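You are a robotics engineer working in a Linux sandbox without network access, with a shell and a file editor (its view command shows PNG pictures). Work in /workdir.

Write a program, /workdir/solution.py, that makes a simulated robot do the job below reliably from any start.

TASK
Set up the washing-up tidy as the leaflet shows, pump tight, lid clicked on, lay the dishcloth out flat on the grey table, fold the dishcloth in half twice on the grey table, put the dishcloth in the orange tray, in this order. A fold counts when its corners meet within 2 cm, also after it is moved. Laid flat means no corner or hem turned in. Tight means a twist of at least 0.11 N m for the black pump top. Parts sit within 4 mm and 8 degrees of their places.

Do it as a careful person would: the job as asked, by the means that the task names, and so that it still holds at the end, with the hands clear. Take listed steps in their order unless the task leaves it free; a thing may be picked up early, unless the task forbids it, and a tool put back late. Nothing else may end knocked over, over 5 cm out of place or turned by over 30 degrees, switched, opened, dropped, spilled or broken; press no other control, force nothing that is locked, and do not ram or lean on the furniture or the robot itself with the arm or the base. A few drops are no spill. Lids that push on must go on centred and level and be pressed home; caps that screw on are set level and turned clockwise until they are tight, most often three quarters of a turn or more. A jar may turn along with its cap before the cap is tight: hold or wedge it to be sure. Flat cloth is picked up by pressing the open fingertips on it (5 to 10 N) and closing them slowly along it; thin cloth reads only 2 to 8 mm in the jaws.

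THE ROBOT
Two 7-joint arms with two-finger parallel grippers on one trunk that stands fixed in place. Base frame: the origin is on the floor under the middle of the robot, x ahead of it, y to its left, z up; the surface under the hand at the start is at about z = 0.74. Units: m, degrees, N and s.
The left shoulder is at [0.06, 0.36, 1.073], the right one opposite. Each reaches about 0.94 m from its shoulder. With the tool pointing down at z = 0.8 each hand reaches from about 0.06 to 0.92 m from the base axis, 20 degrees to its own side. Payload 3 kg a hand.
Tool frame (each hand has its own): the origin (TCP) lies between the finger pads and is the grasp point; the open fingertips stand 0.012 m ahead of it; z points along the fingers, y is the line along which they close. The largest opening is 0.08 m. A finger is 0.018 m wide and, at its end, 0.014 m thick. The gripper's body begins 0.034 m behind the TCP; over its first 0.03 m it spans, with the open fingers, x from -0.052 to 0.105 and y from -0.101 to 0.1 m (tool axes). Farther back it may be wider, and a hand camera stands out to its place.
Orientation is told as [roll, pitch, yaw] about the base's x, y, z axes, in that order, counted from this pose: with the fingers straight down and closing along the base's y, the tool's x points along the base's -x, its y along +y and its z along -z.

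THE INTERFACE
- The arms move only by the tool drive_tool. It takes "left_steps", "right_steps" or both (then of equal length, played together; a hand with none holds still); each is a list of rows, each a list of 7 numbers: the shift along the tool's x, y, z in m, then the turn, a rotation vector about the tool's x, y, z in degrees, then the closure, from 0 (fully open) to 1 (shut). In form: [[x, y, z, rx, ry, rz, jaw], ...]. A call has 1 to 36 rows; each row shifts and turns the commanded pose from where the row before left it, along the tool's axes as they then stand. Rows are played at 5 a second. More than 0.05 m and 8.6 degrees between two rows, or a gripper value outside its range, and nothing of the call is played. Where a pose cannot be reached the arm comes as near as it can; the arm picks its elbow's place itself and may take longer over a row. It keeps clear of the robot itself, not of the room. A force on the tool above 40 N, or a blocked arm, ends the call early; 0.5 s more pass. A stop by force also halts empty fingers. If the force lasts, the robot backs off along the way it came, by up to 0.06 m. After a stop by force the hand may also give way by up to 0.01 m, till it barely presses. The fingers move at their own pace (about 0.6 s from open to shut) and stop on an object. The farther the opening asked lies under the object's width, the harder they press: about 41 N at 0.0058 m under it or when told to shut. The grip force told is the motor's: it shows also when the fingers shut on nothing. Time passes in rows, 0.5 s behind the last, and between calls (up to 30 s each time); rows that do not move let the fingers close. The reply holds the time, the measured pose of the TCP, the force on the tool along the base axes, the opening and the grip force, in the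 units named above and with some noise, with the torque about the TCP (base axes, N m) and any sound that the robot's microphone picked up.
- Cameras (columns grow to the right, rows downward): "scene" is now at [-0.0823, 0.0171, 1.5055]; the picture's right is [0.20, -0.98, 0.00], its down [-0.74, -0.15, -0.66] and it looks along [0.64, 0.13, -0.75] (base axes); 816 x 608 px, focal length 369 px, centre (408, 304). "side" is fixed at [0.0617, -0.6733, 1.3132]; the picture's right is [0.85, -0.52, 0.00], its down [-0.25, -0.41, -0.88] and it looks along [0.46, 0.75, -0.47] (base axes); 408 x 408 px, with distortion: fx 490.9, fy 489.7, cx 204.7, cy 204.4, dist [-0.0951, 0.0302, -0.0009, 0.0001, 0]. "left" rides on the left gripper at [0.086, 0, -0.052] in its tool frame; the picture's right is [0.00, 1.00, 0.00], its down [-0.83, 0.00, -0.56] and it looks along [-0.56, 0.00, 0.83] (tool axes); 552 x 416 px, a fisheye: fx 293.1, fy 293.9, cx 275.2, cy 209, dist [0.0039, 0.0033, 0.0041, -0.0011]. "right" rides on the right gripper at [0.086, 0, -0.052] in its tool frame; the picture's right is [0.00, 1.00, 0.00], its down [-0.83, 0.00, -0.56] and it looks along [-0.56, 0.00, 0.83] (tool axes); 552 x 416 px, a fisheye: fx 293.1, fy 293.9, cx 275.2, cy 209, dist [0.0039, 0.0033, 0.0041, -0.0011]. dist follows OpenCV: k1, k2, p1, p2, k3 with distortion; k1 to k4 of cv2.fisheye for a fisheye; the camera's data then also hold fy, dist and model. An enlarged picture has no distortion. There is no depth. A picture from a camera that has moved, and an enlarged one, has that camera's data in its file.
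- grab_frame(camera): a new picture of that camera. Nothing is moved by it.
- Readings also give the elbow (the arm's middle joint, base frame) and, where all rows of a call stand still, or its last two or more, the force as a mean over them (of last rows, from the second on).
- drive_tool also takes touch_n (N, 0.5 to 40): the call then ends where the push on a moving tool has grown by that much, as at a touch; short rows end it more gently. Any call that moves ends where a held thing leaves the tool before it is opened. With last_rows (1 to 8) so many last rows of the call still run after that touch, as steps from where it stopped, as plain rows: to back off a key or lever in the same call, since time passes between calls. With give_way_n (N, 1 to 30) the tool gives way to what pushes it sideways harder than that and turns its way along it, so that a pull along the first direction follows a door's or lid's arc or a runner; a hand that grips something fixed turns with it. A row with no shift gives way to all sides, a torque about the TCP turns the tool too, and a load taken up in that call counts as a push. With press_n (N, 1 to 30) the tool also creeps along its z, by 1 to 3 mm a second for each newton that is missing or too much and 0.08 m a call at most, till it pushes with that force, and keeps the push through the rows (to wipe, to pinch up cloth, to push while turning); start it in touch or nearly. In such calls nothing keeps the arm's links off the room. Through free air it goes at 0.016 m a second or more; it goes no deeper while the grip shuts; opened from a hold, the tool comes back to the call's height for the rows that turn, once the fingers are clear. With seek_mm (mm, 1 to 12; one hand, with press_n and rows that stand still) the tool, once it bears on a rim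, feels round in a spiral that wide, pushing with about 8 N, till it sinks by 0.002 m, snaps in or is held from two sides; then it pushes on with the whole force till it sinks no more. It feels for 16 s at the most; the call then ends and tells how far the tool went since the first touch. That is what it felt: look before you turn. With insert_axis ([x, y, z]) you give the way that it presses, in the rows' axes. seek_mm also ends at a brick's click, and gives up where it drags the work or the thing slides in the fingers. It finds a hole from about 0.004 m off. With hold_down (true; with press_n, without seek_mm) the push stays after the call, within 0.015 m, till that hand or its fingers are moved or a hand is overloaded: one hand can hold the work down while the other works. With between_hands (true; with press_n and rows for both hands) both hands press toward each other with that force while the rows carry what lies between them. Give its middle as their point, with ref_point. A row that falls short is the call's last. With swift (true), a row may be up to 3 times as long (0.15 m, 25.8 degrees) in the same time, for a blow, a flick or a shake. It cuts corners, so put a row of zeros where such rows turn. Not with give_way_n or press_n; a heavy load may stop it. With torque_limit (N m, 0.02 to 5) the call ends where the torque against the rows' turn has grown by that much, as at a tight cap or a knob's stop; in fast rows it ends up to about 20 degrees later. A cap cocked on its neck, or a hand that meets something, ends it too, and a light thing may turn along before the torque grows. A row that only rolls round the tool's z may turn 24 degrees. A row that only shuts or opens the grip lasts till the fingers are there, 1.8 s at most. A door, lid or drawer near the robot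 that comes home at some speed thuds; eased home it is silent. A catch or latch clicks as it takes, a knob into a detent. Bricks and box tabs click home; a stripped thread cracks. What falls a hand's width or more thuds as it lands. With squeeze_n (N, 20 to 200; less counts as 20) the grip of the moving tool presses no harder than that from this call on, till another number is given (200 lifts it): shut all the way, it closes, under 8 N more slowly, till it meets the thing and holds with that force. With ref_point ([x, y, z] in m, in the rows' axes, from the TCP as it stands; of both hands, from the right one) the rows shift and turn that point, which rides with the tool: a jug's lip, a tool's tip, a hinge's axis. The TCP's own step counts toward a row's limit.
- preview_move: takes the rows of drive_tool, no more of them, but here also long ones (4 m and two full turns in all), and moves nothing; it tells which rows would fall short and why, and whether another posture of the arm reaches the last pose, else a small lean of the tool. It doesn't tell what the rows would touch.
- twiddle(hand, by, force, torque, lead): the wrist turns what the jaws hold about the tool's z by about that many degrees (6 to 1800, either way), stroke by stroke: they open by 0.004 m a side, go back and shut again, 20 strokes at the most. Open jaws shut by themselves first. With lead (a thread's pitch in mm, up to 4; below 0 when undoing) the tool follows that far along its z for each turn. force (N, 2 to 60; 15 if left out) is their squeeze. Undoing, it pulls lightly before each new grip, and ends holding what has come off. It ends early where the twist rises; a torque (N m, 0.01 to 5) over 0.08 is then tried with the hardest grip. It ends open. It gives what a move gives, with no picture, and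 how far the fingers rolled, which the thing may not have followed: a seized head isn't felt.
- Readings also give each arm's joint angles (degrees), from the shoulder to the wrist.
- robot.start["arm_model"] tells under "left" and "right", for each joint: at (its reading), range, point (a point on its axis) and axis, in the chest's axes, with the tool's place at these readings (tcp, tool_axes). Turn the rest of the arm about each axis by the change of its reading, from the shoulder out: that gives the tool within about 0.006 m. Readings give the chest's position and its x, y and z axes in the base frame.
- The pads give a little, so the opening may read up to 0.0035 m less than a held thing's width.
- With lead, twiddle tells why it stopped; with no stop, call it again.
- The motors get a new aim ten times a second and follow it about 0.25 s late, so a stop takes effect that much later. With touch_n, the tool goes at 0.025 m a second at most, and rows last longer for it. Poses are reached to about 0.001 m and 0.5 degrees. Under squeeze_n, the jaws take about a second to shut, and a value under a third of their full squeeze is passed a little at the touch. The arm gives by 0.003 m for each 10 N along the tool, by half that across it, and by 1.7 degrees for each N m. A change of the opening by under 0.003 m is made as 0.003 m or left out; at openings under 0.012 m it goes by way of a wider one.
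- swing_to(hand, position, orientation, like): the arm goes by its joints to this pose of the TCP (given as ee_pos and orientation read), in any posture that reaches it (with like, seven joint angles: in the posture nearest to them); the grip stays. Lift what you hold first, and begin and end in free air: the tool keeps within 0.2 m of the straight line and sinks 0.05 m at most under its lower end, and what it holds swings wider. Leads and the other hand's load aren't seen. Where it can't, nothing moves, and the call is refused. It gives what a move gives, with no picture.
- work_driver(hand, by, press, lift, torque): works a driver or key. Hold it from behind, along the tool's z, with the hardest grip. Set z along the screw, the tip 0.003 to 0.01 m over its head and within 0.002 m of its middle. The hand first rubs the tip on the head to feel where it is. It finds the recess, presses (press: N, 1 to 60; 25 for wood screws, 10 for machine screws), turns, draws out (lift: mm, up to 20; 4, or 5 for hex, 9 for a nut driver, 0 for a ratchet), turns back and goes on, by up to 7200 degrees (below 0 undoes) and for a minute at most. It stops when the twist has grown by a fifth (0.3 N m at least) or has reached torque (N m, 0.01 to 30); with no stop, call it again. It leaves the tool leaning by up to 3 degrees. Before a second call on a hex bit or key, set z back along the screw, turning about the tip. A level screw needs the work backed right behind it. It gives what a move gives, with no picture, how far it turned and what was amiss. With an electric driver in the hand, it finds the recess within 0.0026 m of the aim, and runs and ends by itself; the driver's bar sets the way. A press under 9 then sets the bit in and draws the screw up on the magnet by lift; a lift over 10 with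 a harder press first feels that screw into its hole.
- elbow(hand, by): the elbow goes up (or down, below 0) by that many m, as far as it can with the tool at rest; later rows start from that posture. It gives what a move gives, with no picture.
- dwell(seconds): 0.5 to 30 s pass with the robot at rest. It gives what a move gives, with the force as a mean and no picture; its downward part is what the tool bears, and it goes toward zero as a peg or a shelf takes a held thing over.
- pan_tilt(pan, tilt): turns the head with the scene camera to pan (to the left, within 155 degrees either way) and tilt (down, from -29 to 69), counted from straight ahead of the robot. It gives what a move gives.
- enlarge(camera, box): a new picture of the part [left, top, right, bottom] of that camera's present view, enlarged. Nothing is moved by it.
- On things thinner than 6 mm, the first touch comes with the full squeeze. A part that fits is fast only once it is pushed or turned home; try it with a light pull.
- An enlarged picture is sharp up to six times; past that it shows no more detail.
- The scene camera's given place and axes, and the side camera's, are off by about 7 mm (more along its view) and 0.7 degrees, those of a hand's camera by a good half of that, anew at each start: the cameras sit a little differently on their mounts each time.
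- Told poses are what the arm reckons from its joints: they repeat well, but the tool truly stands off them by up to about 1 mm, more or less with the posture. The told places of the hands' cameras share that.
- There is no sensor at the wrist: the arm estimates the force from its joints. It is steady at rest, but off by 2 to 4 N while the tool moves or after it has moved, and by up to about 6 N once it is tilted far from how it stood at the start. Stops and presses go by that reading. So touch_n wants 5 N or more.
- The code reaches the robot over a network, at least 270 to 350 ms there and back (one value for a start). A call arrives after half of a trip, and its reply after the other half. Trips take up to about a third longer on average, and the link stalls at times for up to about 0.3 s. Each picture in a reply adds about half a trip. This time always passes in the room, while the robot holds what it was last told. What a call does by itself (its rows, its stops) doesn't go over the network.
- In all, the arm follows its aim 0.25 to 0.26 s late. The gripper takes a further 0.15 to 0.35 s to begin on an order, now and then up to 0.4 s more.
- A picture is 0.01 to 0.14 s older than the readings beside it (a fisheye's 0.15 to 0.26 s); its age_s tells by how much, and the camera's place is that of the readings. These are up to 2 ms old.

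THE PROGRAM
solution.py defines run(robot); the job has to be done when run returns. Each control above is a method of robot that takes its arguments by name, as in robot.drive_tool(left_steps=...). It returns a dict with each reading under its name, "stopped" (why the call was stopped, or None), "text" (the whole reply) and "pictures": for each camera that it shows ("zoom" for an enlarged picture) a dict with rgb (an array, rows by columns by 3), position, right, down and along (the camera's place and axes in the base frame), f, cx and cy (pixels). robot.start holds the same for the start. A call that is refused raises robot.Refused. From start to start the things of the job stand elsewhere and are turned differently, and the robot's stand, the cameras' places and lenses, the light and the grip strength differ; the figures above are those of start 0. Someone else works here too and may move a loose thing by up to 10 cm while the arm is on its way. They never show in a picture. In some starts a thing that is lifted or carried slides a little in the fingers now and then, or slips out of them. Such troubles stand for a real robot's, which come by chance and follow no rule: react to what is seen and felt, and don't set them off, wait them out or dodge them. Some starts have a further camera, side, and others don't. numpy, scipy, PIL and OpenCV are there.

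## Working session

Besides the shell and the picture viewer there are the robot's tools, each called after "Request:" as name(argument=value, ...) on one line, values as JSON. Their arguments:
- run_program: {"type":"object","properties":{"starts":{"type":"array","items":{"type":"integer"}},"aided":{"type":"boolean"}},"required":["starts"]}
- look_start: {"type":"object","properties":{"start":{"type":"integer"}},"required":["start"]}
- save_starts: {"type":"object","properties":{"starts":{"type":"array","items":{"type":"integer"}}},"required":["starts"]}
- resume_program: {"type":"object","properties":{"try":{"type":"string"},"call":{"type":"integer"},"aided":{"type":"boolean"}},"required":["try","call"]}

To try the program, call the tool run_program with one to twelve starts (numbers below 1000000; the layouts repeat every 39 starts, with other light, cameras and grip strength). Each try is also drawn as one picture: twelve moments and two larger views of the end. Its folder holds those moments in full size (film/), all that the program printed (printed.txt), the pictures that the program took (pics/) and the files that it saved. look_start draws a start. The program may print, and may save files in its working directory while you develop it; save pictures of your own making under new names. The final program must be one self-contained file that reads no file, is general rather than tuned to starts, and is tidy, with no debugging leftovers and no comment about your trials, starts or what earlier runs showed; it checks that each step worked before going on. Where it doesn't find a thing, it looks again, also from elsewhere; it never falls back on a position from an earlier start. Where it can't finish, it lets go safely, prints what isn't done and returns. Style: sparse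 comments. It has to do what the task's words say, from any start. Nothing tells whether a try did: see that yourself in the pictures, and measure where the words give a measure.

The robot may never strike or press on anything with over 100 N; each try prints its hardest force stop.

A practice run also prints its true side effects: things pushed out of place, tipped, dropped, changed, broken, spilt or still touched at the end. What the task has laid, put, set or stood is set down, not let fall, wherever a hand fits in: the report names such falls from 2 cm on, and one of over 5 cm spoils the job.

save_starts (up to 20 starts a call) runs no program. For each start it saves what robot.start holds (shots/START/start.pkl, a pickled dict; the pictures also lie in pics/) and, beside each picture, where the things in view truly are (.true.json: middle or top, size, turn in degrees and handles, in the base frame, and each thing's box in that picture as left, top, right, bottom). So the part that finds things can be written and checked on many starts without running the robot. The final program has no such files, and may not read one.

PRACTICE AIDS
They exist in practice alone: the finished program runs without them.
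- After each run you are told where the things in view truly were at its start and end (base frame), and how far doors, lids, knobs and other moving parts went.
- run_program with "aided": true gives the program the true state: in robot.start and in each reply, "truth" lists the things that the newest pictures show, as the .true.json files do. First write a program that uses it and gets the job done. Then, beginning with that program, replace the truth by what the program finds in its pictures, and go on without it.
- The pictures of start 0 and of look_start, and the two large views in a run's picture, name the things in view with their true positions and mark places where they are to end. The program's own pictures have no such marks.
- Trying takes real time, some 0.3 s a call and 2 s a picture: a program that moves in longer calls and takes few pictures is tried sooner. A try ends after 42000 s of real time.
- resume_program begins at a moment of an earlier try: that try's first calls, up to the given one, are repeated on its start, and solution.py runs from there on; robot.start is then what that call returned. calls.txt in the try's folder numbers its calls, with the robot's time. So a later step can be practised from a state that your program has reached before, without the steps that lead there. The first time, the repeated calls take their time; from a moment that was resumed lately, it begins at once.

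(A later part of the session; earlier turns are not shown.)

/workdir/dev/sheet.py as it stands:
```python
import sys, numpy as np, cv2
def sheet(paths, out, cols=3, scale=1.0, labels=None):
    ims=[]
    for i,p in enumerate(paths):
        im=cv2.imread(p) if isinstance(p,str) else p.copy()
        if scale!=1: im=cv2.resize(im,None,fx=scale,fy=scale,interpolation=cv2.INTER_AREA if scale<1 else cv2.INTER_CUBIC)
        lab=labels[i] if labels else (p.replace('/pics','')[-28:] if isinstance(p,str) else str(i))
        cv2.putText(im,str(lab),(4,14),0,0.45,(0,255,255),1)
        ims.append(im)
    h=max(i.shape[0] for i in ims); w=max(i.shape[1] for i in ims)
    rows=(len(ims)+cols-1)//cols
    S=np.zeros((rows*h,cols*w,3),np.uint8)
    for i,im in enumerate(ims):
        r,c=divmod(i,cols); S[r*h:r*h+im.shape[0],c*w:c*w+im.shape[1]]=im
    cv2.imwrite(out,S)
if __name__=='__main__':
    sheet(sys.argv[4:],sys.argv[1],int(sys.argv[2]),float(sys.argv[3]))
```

Request:
run_program(starts=[11,9,0,10,12,15,16,19,14,7,4,17], aided=true)

```text
start 11: the program ran to its end; ended at 233 s after 102 calls; force stops 0; side effects: none; picture: runs/014_start11/film.png
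truly, at the start (base frame, m): tidy base middle [0.609, 0.369, 0.751], turned -91.0 degrees; brown soap bottle middle [0.507, 0.394, 0.789], turned -85.0 degrees; brush dish middle [0.416, 0.358, 0.754], turned -128.0 degrees; steel tin middle [0.421, 0.494, 0.777], turned 167.0 degrees; round pot brush middle [0.406, 0.275, 0.772], turned -96.0 degrees; black pump top middle [0.715, 0.353, 0.754], turned -38.0 degrees; wooden tin lid middle [0.334, 0.202, 0.748], turned -119.0 degrees; dishcloth middle [0.558, 0.041, 0.758], its own corners [[0.535, 0.049, 0.741], [0.5, 0.018, 0.761], [0.539, -0.05, 0.741], [0.661, 0.136, 0.741]], 29% lying open; grey table top [0.648, 0.09, 0.74], turned -90.0 degrees; tray top [0.512, -0.226, 0.744], turned -94.0 degrees; orange tray middle [0.512, -0.226, 0.751], turned -94.0 degrees; pump block middle [0.523, 0.269, 0.768], turned -87.0 degrees
truly, at the end (base frame, m): tidy base middle [0.609, 0.369, 0.751], turned -91.0 degrees; brown soap bottle middle [0.507, 0.394, 0.789], turned -85.0 degrees; brush dish middle [0.416, 0.358, 0.754], turned -128.0 degrees; steel tin middle [0.421, 0.494, 0.777], turned 167.0 degrees; round pot brush middle [0.406, 0.275, 0.772], turned -96.0 degrees; black pump top middle [0.715, 0.353, 0.754], turned -38.0 degrees; wooden tin lid middle [0.334, 0.202, 0.748], turned -119.0 degrees; dishcloth middle [0.491, -0.108, 0.753], its own corners [[0.548, 0.002, 0.741], [0.495, -0.065, 0.741], [0.465, -0.111, 0.741], [0.6, -0.174, 0.741]], 30% lying open; grey table top [0.648, 0.09, 0.74], turned -90.0 degrees; tray top [0.865, -0.235, 0.744], turned -90.0 degrees; pump block middle [0.523, 0.269, 0.768], turned -87.0 degrees

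start 9: the program ran to its end; ended at 290 s after 113 calls; force stops 0; side effects: none; picture: runs/014_start9/film.png
truly, at the start (base frame, m): tidy base middle [0.793, 0.359, 0.751], turned 101.0 degrees; brown soap bottle middle [0.576, 0.506, 0.789], turned 75.0 degrees; brush dish middle [0.509, 0.406, 0.754], turned 81.0 degrees; steel tin middle [0.613, 0.214, 0.777], turned 105.0 degrees; round pot brush middle [0.501, 0.482, 0.772], turned 8.0 degrees; black pump top middle [0.703, 0.486, 0.761], turned 25.0 degrees; wooden tin lid middle [0.539, 0.315, 0.748], turned -16.0 degrees; dishcloth middle [0.678, -0.014, 0.757], its own corners [[0.653, -0.008, 0.741], [0.63, -0.069, 0.749], [0.662, -0.104, 0.741], [0.769, 0.093, 0.751]], 28% lying open; grey table top [0.748, 0.09, 0.74], turned -90.0 degrees; tray top [0.659, -0.225, 0.744], turned -87.0 degrees; pump block middle [0.61, 0.397, 0.768], turned -68.0 degrees; orange tray middle [0.659, -0.225, 0.751], turned -87.0 degrees
truly, at the end (base frame, m): tidy base middle [0.793, 0.359, 0.751], turned 101.0 degrees; brown soap bottle middle [0.576, 0.506, 0.789], turned 75.0 degrees; brush dish middle [0.509, 0.406, 0.754], turned 81.0 degrees; steel tin middle [0.613, 0.214, 0.777], turned 105.0 degrees; round pot brush middle [0.501, 0.482, 0.772], turned 8.0 degrees; black pump top middle [0.703, 0.486, 0.761], turned 25.0 degrees; wooden tin lid middle [0.539, 0.315, 0.748], turned -16.0 degrees; dishcloth middle [0.544, -0.101, 0.751], its own corners [[0.588, -0.018, 0.741], [0.588, -0.059, 0.741], [0.595, -0.049, 0.754], [0.613, -0.019, 0.741]], 24% lying open; grey table top [0.748, 0.09, 0.74], turned -90.0 degrees; tray top [0.945, -0.237, 0.744], turned -90.0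 degrees; pump block middle [0.61, 0.397, 0.768], turned -68.0 degrees

start 0: the program ran to its end; ended at 138 s after 57 calls; force stops 0; side effects: none; picture: runs/014_start0/film.png
truly, at the start (base frame, m): tidy base middle [0.737, 0.398, 0.751], turned 91.0 degrees; brown soap bottle middle [0.527, 0.503, 0.789], turned 24.0 degrees; brush dish middle [0.478, 0.295, 0.754], turned 95.0 degrees; steel tin middle [0.61, 0.525, 0.777], turned -11.0 degrees; round pot brush middle [0.485, 0.383, 0.772], turned 107.0 degrees; black pump top middle [0.606, 0.327, 0.754], turned -64.0 degrees; wooden tin lid middle [0.639, 0.242, 0.748], turned -25.0 degrees; dishcloth middle [0.654, 0.066, 0.756], its own corners [[0.624, 0.073, 0.741], [0.607, 0.003, 0.748], [0.685, -0.021, 0.741], [0.691, 0.191, 0.741]], 28% lying open; grey table top [0.748, 0.14, 0.74], turned -90.0 degrees; tray top [0.556, -0.181, 0.744], turned -96.0 degrees; pump block middle [0.589, 0.422, 0.768], turned -72.0 degrees; orange tray middle [0.556, -0.181, 0.751], turned -96.0 degrees
truly, at the end (base frame, m): tidy base middle [0.737, 0.398, 0.751], turned 91.0 degrees; brown soap bottle middle [0.527, 0.503, 0.789], turned 24.0 degrees; brush dish middle [0.478, 0.295, 0.754], turned 95.0 degrees; steel tin middle [0.61, 0.525, 0.777], turned -11.0 degrees; round pot brush middle [0.485, 0.383, 0.772], turned 107.0 degrees; black pump top middle [0.606, 0.327, 0.754], turned -64.0 degrees; wooden tin lid middle [0.639, 0.242, 0.748], turned -25.0 degrees; dishcloth middle [0.649, 0.07, 0.755], its own corners [[0.621, 0.074, 0.741], [0.602, 0.006, 0.747], [0.69, -0.036, 0.741], [0.686, 0.194, 0.741]], 31% lying open; grey table top [0.748, 0.14, 0.74], turned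 -90.0 degrees; tray top [0.944, -0.185, 0.744], turned -90.0 degrees; pump block middle [0.589, 0.422, 0.768], turned -72.0 degrees

start 10: the program ran to its end; ended at 179 s after 72 calls; force stops 0; side effects: none; picture: runs/014_start10/film.png
truly, at the start (base frame, m): tidy base middle [0.68, 0.413, 0.751], turned -90.0 degrees; brown soap bottle middle [0.567, 0.46, 0.789], turned 0.0 degrees; brush dish middle [0.511, 0.246, 0.754], turned -95.0 degrees; steel tin middle [0.5, 0.352, 0.777], turned -94.0 degrees; round pot brush middle [0.474, 0.457, 0.772], turned -112.0 degrees; black pump top middle [0.57, 0.336, 0.791], turned -66.0 degrees; wooden tin lid middle [0.333, 0.266, 0.748], turned -1.0 degrees; dishcloth middle [0.57, 0.122, 0.756], its own corners [[0.524, 0.119, 0.741], [0.516, 0.036, 0.773], [0.576, 0.04, 0.741], [0.58, 0.194, 0.751]], 30% lying open; grey table top [0.648, 0.14, 0.74], turned -90.0 degrees; tray top [0.569, -0.138, 0.744], turned -90.0 degrees; orange tray middle [0.569, -0.138, 0.751], turned -90.0 degrees; pump block middle [0.578, 0.339, 0.768], turned -66.0 degrees
truly, at the end (base frame, m): tidy base middle [0.68, 0.413, 0.751], turned -90.0 degrees; brown soap bottle middle [0.567, 0.46, 0.789], turned 0.0 degrees; brush dish middle [0.511, 0.246, 0.754], turned -95.0 degrees; steel tin middle [0.5, 0.352, 0.777], turned -94.0 degrees; round pot brush middle [0.474, 0.457, 0.772], turned -112.0 degrees; black pump top middle [0.57, 0.336, 0.791], turned -66.0 degrees; wooden tin lid middle [0.333, 0.266, 0.748], turned -1.0 degrees; dishcloth middle [0.439, -0.011, 0.742], its own corners [[0.575, 0.152, 0.741], [0.322, 0.15, 0.756], [0.315, -0.17, 0.741], [0.571, -0.176, 0.741]],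 92% lying open; grey table top [0.648, 0.14, 0.74], turned -90.0 degrees; tray top [0.864, -0.184, 0.744], turned -90.0 degrees; pump block middle [0.578, 0.339, 0.768], turned -66.0 degrees; orange tray middle [0.864, -0.184, 0.751], turned -90.0 degrees

start 12: the program ran to its end; ended at 147 s after 56 calls; force stops 0; side effects: none; picture: runs/014_start12/film.png
truly, at the start (base frame, m): tidy base middle [0.853, 0.324, 0.751], turned -102.0 degrees; brown soap bottle middle [0.731, 0.196, 0.789], turned -6.0 degrees; brush dish middle [0.604, 0.437, 0.754], turned -142.0 degrees; steel tin middle [0.695, 0.278, 0.777], turned 84.0 degrees; round pot brush middle [0.512, 0.339, 0.772], turned 118.0 degrees; black pump top middle [0.479, 0.454, 0.754], turned 133.0 degrees; wooden tin lid middle [0.7, 0.418, 0.748], turned 18.0 degrees; dishcloth middle [0.739, 0.025, 0.761], its own corners [[0.711, 0.038, 0.741], [0.708, -0.05, 0.765], [0.737, -0.059, 0.76], [0.767, 0.116, 0.745]], 20% lying open; grey table top [0.798, 0.09, 0.74], turned -90.0 degrees; tray top [0.66, -0.208, 0.744], turned -94.0 degrees; pump block middle [0.561, 0.242, 0.768], turned -108.0 degrees; orange tray middle [0.66, -0.208, 0.751], turned -94.0 degrees
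truly, at the end (base frame, m): tidy base middle [0.853, 0.324, 0.751], turned -102.0 degrees; brown soap bottle middle [0.731, 0.196, 0.789], turned -6.0 degrees; brush dish middle [0.604, 0.437, 0.754], turned -142.0 degrees; steel tin middle [0.695, 0.278, 0.777], turned 84.0 degrees; round pot brush middle [0.512, 0.339, 0.772], turned 118.0 degrees; black pump top middle [0.479, 0.454, 0.754], turned 133.0 degrees; wooden tin lid middle [0.7, 0.418, 0.748], turned 18.0 degrees; dishcloth middle [0.745, 0.026, 0.753], its own corners [[0.704, 0.034, 0.741], [0.677, -0.035, 0.752], [0.76, -0.073, 0.741], [0.799, 0.122, 0.741]], 24% lying open; grey table top [0.798, 0.09, 0.74], turned -90.0 degrees; tray top [0.945, -0.234, 0.744], turned -90.0 degrees; pump block middle [0.561, 0.242, 0.768], turned -108.0 degrees

start 15: the program ran to its end; ended at 214 s after 90 calls; force stops 0; side effects: none; picture: runs/014_start15/film.png
truly, at the start (base frame, m): tidy base middle [0.658, 0.422, 0.751], turned 93.0 degrees; brown soap bottle middle [0.677, 0.209, 0.789], turned 122.0 degrees; brush dish middle [0.359, 0.453, 0.754], turned -62.0 degrees; steel tin middle [0.353, 0.243, 0.777], turned -118.0 degrees; round pot brush middle [0.458, 0.33, 0.772], turned 173.0 degrees; black pump top middle [0.531, 0.362, 0.791], turned -72.0 degrees; wooden tin lid middle [0.568, 0.229, 0.748], turned -129.0 degrees; dishcloth middle [0.588, -0.006, 0.758], its own corners [[0.544, 0.007, 0.741], [0.516, -0.059, 0.758], [0.601, -0.106, 0.745], [0.689, 0.097, 0.741]], 32% lying open; grey table top [0.648, 0.09, 0.74], turned -90.0 degrees; tray top [0.559, -0.179, 0.744], turned -90.0 degrees; pump block middle [0.54, 0.365, 0.768], turned -72.0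 degrees; orange tray middle [0.559, -0.179, 0.751], turned -90.0 degrees
truly, at the end (base frame, m): tidy base middle [0.658, 0.422, 0.751], turned 93.0 degrees; brown soap bottle middle [0.677, 0.209, 0.789], turned 122.0 degrees; brush dish middle [0.359, 0.453, 0.754], turned -62.0 degrees; steel tin middle [0.353, 0.243, 0.777], turned -118.0 degrees; round pot brush middle [0.458, 0.33, 0.772], turned 173.0 degrees; black pump top middle [0.531, 0.362, 0.791], turned -72.0 degrees; wooden tin lid middle [0.568, 0.229, 0.748], turned -129.0 degrees; dishcloth middle [0.517, -0.131, 0.754], its own corners [[0.591, -0.138, 0.744], [0.532, -0.158, 0.741], [0.488, -0.2, 0.741], [0.535, -0.154, 0.743]], 21% lying open; grey table top [0.648, 0.09, 0.74], turned -90.0 degrees; tray top [0.867, -0.235, 0.744], turned -90.0 degrees; pump block middle [0.54, 0.365, 0.768], turned -72.0 degrees

start 16: the program ran to its end; ended at 218 s after 90 calls; force stops 0; side effects: none; picture: runs/014_start16/film.png
truly, at the start (base frame, m): tidy base middle [0.742, 0.347, 0.751], turned -70.0 degrees; brown soap bottle middle [0.582, 0.498, 0.789], turned 58.0 degrees; brush dish middle [0.457, 0.264, 0.754], turned 167.0 degrees; steel tin middle [0.615, 0.32, 0.777], turned -90.0 degrees; round pot brush middle [0.479, 0.463, 0.772], turned -144.0 degrees; black pump top middle [0.565, 0.393, 0.761], turned -52.0 degrees; wooden tin lid middle [0.592, 0.243, 0.748], turned 98.0 degrees; dishcloth middle [0.64, 0.069, 0.757], its own corners [[0.612, 0.088, 0.741], [0.564, 0.029, 0.75], [0.641, -0.039, 0.741], [0.744, 0.175, 0.741]], 32% lying open; grey table top [0.748, 0.14, 0.74], turned -90.0 degrees; tray top [0.7, -0.186, 0.744], turned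 -95.0 degrees; pump block middle [0.599, 0.407, 0.768], turned -84.0 degrees; orange tray middle [0.7, -0.186, 0.751], turned -95.0 degrees
truly, at the end (base frame, m): tidy base middle [0.742, 0.347, 0.751], turned -70.0 degrees; brown soap bottle middle [0.582, 0.498, 0.789], turned 58.0 degrees; brush dish middle [0.457, 0.264, 0.754], turned 167.0 degrees; steel tin middle [0.615, 0.32, 0.777], turned -90.0 degrees; round pot brush middle [0.479, 0.463, 0.772], turned -144.0 degrees; black pump top middle [0.565, 0.393, 0.761], turned -52.0 degrees; wooden tin lid middle [0.592, 0.243, 0.748], turned 98.0 degrees; dishcloth middle [0.578, -0.054, 0.75], its own corners [[0.535, -0.142, 0.741], [0.511, -0.128, 0.741], [0.519, -0.133, 0.743], [0.531, -0.107, 0.741]], 25% lying open; grey table top [0.748, 0.14, 0.74], turned -90.0 degrees; tray top [0.945, -0.186, 0.744], turned -90.0 degrees; pump block middle [0.599, 0.407, 0.768], turned -84.0 degrees

start 19: the program ran to its end; ended at 190 s after 80 calls; force stops 0; side effects: none; picture: runs/014_start19/film.png
truly, at the start (base frame, m): tidy base middle [0.75, 0.345, 0.751], turned -110.0 degrees; brown soap bottle middle [0.526, 0.489, 0.789], turned -87.0 degrees; brush dish middle [0.713, 0.515, 0.754], turned 112.0 degrees; steel tin middle [0.456, 0.261, 0.777], turned -152.0 degrees; round pot brush middle [0.633, 0.554, 0.772], turned 79.0 degrees; black pump top middle [0.488, 0.369, 0.754], turned 131.0 degrees; wooden tin lid middle [0.456, 0.552, 0.748], turned -176.0 degrees; dishcloth middle [0.69, 0.056, 0.756], its own corners [[0.656, 0.072, 0.741], [0.611, 0.021, 0.771], [0.694, -0.015, 0.741], [0.739, 0.119, 0.756]], 29% lying open; grey table top [0.748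, 0.14, 0.74], turned -90.0 degrees; tray top [0.598, -0.128, 0.744], turned -67.0 degrees; orange tray middle [0.598, -0.128, 0.751], turned -67.0 degrees; pump block middle [0.633, 0.401, 0.768], turned -87.0 degrees
truly, at the end (base frame, m): tidy base middle [0.75, 0.345, 0.751], turned -110.0 degrees; brown soap bottle middle [0.526, 0.489, 0.789], turned -87.0 degrees; brush dish middle [0.713, 0.515, 0.754], turned 112.0 degrees; steel tin middle [0.456, 0.261, 0.777], turned -152.0 degrees; round pot brush middle [0.633, 0.554, 0.772], turned 79.0 degrees; black pump top middle [0.488, 0.369, 0.754], turned 131.0 degrees; wooden tin lid middle [0.456, 0.552, 0.748], turned -176.0 degrees; dishcloth middle [0.535, -0.14, 0.752], its own corners [[0.479, -0.064, 0.741], [0.534, -0.132, 0.753], [0.447, -0.219, 0.741], [0.701, -0.173, 0.741]], 30% lying open; grey table top [0.748, 0.14, 0.74], turned -90.0 degrees; tray top [0.946, -0.185, 0.744], turned -90.0 degrees; pump block middle [0.633, 0.401, 0.768], turned -87.0 degrees

start 14: the program ran to its end; ended at 188 s after 83 calls; force stops 0; side effects: none; picture: runs/014_start14/film.png
truly, at the start (base frame, m): tidy base middle [0.768, 0.286, 0.751], turned -75.0 degrees; brown soap bottle middle [0.517, 0.309, 0.789], turned 78.0 degrees; brush dish middle [0.696, 0.468, 0.754], turned 162.0 degrees; steel tin middle [0.546, 0.475, 0.777], turned 169.0 degrees; round pot brush middle [0.468, 0.216, 0.772], turned 176.0 degrees; black pump top middle [0.475, 0.383, 0.754], turned -86.0 degrees; wooden tin lid middle [0.635, 0.195, 0.748], turned 19.0 degrees; dishcloth middle [0.649, -0.004, 0.758], its own corners [[0.617, 0.012, 0.741], [0.582, -0.039, 0.753], [0.631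, -0.091, 0.762], [0.767, 0.088, 0.741]], 29% lying open; grey table top [0.748, 0.09, 0.74], turned -90.0 degrees; tray top [0.542, -0.192, 0.744], turned -81.0 degrees; orange tray middle [0.542, -0.192, 0.751], turned -81.0 degrees; pump block middle [0.633, 0.278, 0.768], turned -68.0 degrees
truly, at the end (base frame, m): tidy base middle [0.768, 0.286, 0.751], turned -75.0 degrees; brown soap bottle middle [0.517, 0.309, 0.789], turned 78.0 degrees; brush dish middle [0.696, 0.468, 0.754], turned 162.0 degrees; steel tin middle [0.546, 0.475, 0.777], turned 169.0 degrees; round pot brush middle [0.468, 0.216, 0.772], turned 176.0 degrees; black pump top middle [0.475, 0.383, 0.754], turned -86.0 degrees; wooden tin lid middle [0.635, 0.195, 0.748], turned 19.0 degrees; dishcloth middle [0.564, -0.085, 0.747], its own corners [[0.531, -0.104, 0.741], [0.453, -0.076, 0.741], [0.503, -0.183, 0.741], [0.525, -0.187, 0.746]], 31% lying open; grey table top [0.748, 0.09, 0.74], turned -90.0 degrees; tray top [0.945, -0.237, 0.744], turned -90.0 degrees; pump block middle [0.633, 0.278, 0.768], turned -68.0 degrees

start 7: the program ran to its end; ended at 356 s after 147 calls; force stops 0; side effects: none; picture: runs/014_start7/film.png
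truly, at the start (base frame, m): tidy base middle [0.7, 0.364, 0.751], turned -75.0 degrees; brown soap bottle middle [0.577, 0.483, 0.789], turned 6.0 degrees; brush dish middle [0.472, 0.481, 0.754], turned -88.0 degrees; steel tin middle [0.418, 0.559, 0.777], turned -31.0 degrees; round pot brush middle [0.426, 0.353, 0.772], turned -134.0 degrees; black pump top middle [0.541, 0.243, 0.754], turned -145.0 degrees; wooden tin lid middle [0.389, 0.453, 0.748], turned -166.0 degrees; dishcloth middle [0.634, 0.075, 0.758], its own corners [[0.61, 0.084, 0.741], [0.593, 0.035, 0.759], [0.62, -0.007, 0.748], [0.717, 0.128, 0.741]], 26% lying open; grey table top [0.698, 0.14, 0.74], turned -90.0 degrees; tray top [0.586, -0.132, 0.744], turned -70.0 degrees; pump block middle [0.507, 0.406, 0.768], turned -107.0 degrees; orange tray middle [0.586, -0.132, 0.751], turned -70.0 degrees
truly, at the end (base frame, m): tidy base middle [0.7, 0.364, 0.751], turned -75.0 degrees; brown soap bottle middle [0.577, 0.483, 0.789], turned 6.0 degrees; brush dish middle [0.472, 0.481, 0.754], turned -88.0 degrees; steel tin middle [0.418, 0.559, 0.777], turned -31.0 degrees; round pot brush middle [0.426, 0.353, 0.772], turned -134.0 degrees; black pump top middle [0.541, 0.243, 0.754], turned -145.0 degrees; wooden tin lid middle [0.389, 0.453, 0.748], turned -166.0 degrees; dishcloth middle [0.495, -0.048, 0.755], its own corners [[0.605, -0.007, 0.745], [0.549, 0.046, 0.758], [0.535, -0.018, 0.741], [0.54, -0.066, 0.744]], 29% lying open; grey table top [0.698, 0.14, 0.74], turned -90.0 degrees; tray top [0.915, -0.185, 0.744], turned -90.0 degrees; pump block middle [0.507, 0.406, 0.768], turned -107.0 degrees

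start 4: the program crashed; ended at 24 s after 12 calls; force stops 0; side effects: none; picture: runs/014_start4/film.png
truly, at the start (base frame, m): tidy base middle [0.759, 0.449, 0.751], turned 121.0 degrees; brown soap bottle middle [0.608, 0.539, 0.789], turned -74.0 degrees; brush dish middle [0.462, 0.564, 0.754], turned -55.0 degrees; steel tin middle [0.585, 0.318, 0.777], turned -85.0 degrees; round pot brush middle [0.533, 0.446, 0.772], turned -2.0 degrees; black pump top middle [0.434, 0.436, 0.754], turned -164.0 degrees; wooden tin lid middle [0.506, 0.298, 0.748], turned -26.0 degrees; dishcloth middle [0.666, 0.116, 0.757], its own corners [[0.64, 0.135, 0.741], [0.625, 0.034, 0.764], [0.656, 0.018, 0.752], [0.768, 0.213, 0.741]], 30% lying open; grey table top [0.748, 0.19, 0.74], turned -90.0 degrees; tray top [0.574, -0.051, 0.744], turned -97.0 degrees; orange tray middle [0.574, -0.051, 0.751], turned -97.0 degrees; pump block middle [0.624, 0.462, 0.768], turned -72.0 degrees
truly, at the end (base frame, m): tidy base middle [0.759, 0.449, 0.751], turned 121.0 degrees; brown soap bottle middle [0.608, 0.539, 0.789], turned -74.0 degrees; brush dish middle [0.462, 0.564, 0.754], turned -55.0 degrees; steel tin middle [0.585, 0.318, 0.777], turned -85.0 degrees; round pot brush middle [0.533, 0.446, 0.772], turned -2.0 degrees; black pump top middle [0.434, 0.436, 0.754], turned -164.0 degrees; wooden tin lid middle [0.506, 0.298, 0.748], turned -26.0 degrees; dishcloth middle [0.772, 0.033, 0.756], its own corners [[0.738, 0.001, 0.741], [0.85, -0.044, 0.762], [0.897, 0.026, 0.741], [0.689, 0.158, 0.741]], 36% lying open; grey table top [0.748, 0.19, 0.74], turned -90.0 degrees; tray top [0.944, -0.135, 0.744], turned -90.0 degrees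; pump block middle [0.624, 0.462, 0.768], turned -72.0 degrees
Traceback (most recent call last):
  File "solution.py", line 1022, in run
    _, used, plan = min(plans, key=lambda p: p[0])
                    ~~~^^^^^^^^^^^^^^^^^^^^^^^^^^^
ValueError: min() iterable argument is empty

start 17: the program ran to its end; ended at 170 s after 67 calls; force stops 0; side effects: none; picture: runs/014_start17/film.png
truly, at the start (base frame, m): tidy base middle [0.679, 0.396, 0.751], turned 104.0 degrees; brown soap bottle middle [0.528, 0.462, 0.789], turned -7.0 degrees; brush dish middle [0.318, 0.277, 0.754], turned -31.0 degrees; steel tin middle [0.395, 0.102, 0.777], turned -40.0 degrees; round pot brush middle [0.444, 0.361, 0.772], turned 146.0 degrees; black pump top middle [0.482, 0.205, 0.754], turned 92.0 degrees; wooden tin lid middle [0.649, 0.222, 0.748], turned -105.0 degrees; dishcloth middle [0.573, 0.032, 0.757], its own corners [[0.546, 0.046, 0.741], [0.51, -0.003, 0.765], [0.583, -0.063, 0.742], [0.655, 0.14, 0.744]], 30% lying open; grey table top [0.648, 0.09, 0.74], turned -90.0 degrees; tray top [0.549, -0.167, 0.744], turned -94.0 degrees; pump block middle [0.557, 0.357, 0.768], turned -89.0 degrees; orange tray middle [0.549, -0.167, 0.751], turned -94.0 degrees
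truly, at the end (base frame, m): tidy base middle [0.679, 0.396, 0.751], turned 104.0 degrees; brown soap bottle middle [0.528, 0.462, 0.789], turned -7.0 degrees; brush dish middle [0.318, 0.277, 0.754], turned -31.0 degrees; steel tin middle [0.395, 0.102, 0.777], turned -40.0 degrees; round pot brush middle [0.444, 0.361, 0.772], turned 146.0 degrees; black pump top middle [0.482, 0.205, 0.754], turned 92.0 degrees; wooden tin lid middle [0.649, 0.222, 0.748], turned -105.0 degrees; dishcloth middle [0.506, 0.024, 0.748], its own corners [[0.39, 0.018, 0.745], [0.414, -0.021, 0.741], [0.553, -0.045, 0.741], [0.694, 0.063, 0.741]], 36% lying open; grey table top [0.648, 0.09, 0.74], turned -90.0 degrees; tray top [0.866, -0.234, 0.744], turned -90.0 degrees; pump block middle [0.557, 0.357, 0.768], turned -89.0 degrees
```

```bash
cd /workdir; for s in 11 9 0 10 12 15 16 19 14 7 4 17; do echo "== $s"; grep -h "RESULT\|TROUBLE\|HELD\|SPAN\|TOO\|WARN\|DRIFT\|REFUS" runs/014_start$s/log.txt | cut -c1-150 | paste -sd'|' | sed 's/  */ /g'; done; python3 dev/sheet.py dev/v/a.png 8 0.5 runs/014_start{11,9,15,16,19,14,17}/top*.png
```

```text
== 11
 HELD [0.0023, 0.0]| HELD [0.0026, 0.0023]| SPAN 0.212 away|RESULT flat 0 (0.02, 0.036) 2 0.98 [0.3363 0.271 0.3171 0.2681]| HELD [0.0, 0.0016]| HELD [0.0025, 0.0023]|RESULT fold1 0 (0.02, 0.03, 0) -60 [0.008 0.0104 0.0104 0.008 ] 0.5 0.755| HELD [0.0026, 0.0029]| WARN hands 0.009| DRIFT left [ 28. 25. 3. 113. -2. 42. -59.] [ 15. 26. 16. 113. -10. 43. -53.]|RESULT fold2 0 two (0.04, 7) 0.201 0.32 0.784| HELD [0.0031]|RESULT moved 0 0 0.184 0.3 0.781
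== 9
 WARN hands 0.007| HELD [0.0032, 0.0032]| WARN hands 0.008| SPAN 0.229 away| HELD [0.0, 0.0028]| HELD [0.0024, 0.0]| HELD [0.0, 0.0028]|RESULT flat 1 (0.033, 0.03) 4 0.93 [0.3336 0.2661 0.2782 0.2666]| HELD [0.0024, 0.0088]|RESULT fold1 1 (0.02, 0.05, 0) -60 [0.0209 0.038 0.038 0.0209] 0.49 0.763| HELD [0.0038, 0.0042]|RESULT fold2 1 two (0.06, 10) 0.054 0.27 0.763| HELD [0.0077]|RESULT moved 1 0 0.047 0.24 0.785
== 0
 WARN hands 0.010| DRIFT left [ 17. 45. -0. 99. 0. 36. -18.] [ 8. 45. 10. 99. -12. 36. -10.]| HELD [0.0023, 0.0]| HELD [0.0023, 0.0]| HELD [0.0078, 0.0]| HELD [0.0023, 0.0]|RESULT flat 2 (0.02, 0.036) 4 0.31 [0.1365 0.0709 0.0977 0.23 ]
== 10
 HELD [0.002, 0.0023]| SPAN 0.205 toward| HELD [0.0035, 0.0027]| SPAN 0.273 toward|RESULT flat 3 (0.033, 0.03) 2 0.94 [0.3351 0.2585 0.3166 0.2406]| HELD [0.0004, 0.0027]| HELD [0.0, 0.0023]
== 12
 HELD [0.0034, 0.0]| HELD [0.003, 0.0]| HELD [0.0027, 0.0]| HELD [0.0038, 0.0]|RESULT flat 4 (0.02, 0.036) 4 0.24 [0.1295 0.0749 0.0919 0.1989]
== 15
 DRIFT left [25. 48. 0. 93. -0. 39. 7.] [ 16. 48. 10. 93. -12. 40. 14.]| HELD [0.0027, 0.0027]| SPAN 0.233 away| HELD [0.0, 0.0024]|RESULT flat 5 (0.033, 0.03) 2 0.97 [0.3244 0.2723 0.3103 0.2723]| HELD [0.0015, 0.0024]|RESULT fold1 5 (0.035, 0.036, 20) 120 [0.0229 0.0151 0.0151 0.0229] 0.5 0.773| HELD [0.0102, 0.0048]| DRIFT left [ 28. 26. 2. 113. -2. 42. -59.] [ 18. 26. 13. 113. -9. 42. -54.]|RESULT fold2 5 two (0.06, 10) 0.114 0.25 0.777| HELD [0.0081]|RESULT moved 5 2 0.120 0.21 0.782
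== 16
 HELD [0.0024, 0.0063]| SPAN 0.224 away| HELD [0.0, 0.0021]|RESULT flat 6 (0.02, 0.036) 2 0.98 [0.3322 0.275 0.328 0.262 ]| HELD [0.0027, 0.0027]|RESULT fold1 6 (0.02, 0.03, 0) 120 [0.0085 0.0058 0.0058 0.0085] 0.51 0.753| HELD [0.0066, 0.0036]|RESULT fold2 6 two (0.06, 5) 0.028 0.26 0.775| HELD [0.0033]|RESULT moved 6 0 0.035 0.25 0.771
== 19
 HELD [0.0, 0.0022]| HELD [0.0043, 0.0022]| SPAN 0.281 toward| HELD [0.0006, 0.0028]| HELD [0.0019, 0.0025]| SPAN 0.261 away|RESULT flat 7 (0.033, 0.03) 4 0.3 [0.2473 0.0883 0.1236 0.2581]
== 14
 HELD [0.0026, 0.0029]| SPAN 0.224 away|RESULT flat 8 (0.02, 0.036) 1 1.0 [0.332 0.274 0.3371 0.2711]| HELD [0.0021, 0.0022]|RESULT fold1 8 (0.035, 0.036, 0) 120 [0.0035 0.0095 0.0095 0.0035] 0.51 0.755| HELD [0.0027, 0.0043]|RESULT fold2 8 two (0.04, 7) 0.106 0.32 0.767| HELD [0.0032, 0.0038]|RESULT moved 8 1 0.132 0.31 0.772
== 7
 HELD [0.002, 0.0047]| SPAN 0.210 away| HELD [0.0023, 0.0005]| HELD [0.0025, 0.0036]| SPAN 0.218 away| HELD [0.0025, 0.0022]| SPAN 0.291 toward|RESULT flat 9 (0.033, 0.03) 4 0.96 [0.319 0.2528 0.3127 0.2473]| WARN right fine 1.00 room 0.003 [ 24. 25. 0. 140. -0. 16. -70.]| HELD [0.0022, 0.0005]| WARN right fine 1.00 room 0.003 [ 23. 25. 1. 140. -2. 16. -69.]| HELD [0.0023, 0.0027]|RESULT fold1 9 (0.02, 0.03, 20) -120 [0.0262 0.0262 0.0181 0.0181] 0.5 0.762| HELD [0.004, 0.004]|RESULT fold2 9 two (0.06, 10) 0.086 0.17 0.836| DRIFT left [ 30. 39. -1. 110. 1. 31. -63.] [ 25. 39. 4. 110. -5. 31. -58.]| HELD [0.0022, 0.0041]|RESULT moved 9 1 0.113 0.29 0.795
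== 4

== 17
 HELD [0.0028, 0.0003]| HELD [0.0028, 0.0007]| HELD [0.0024, 0.001]| SPAN 0.205 away| HELD [0.0028, 0.0028]| TOO SHORT|RESULT flat 11 (0.033, 0.03) 4 0.36 [0.3073 0.046 0.1411 0.1776]
```

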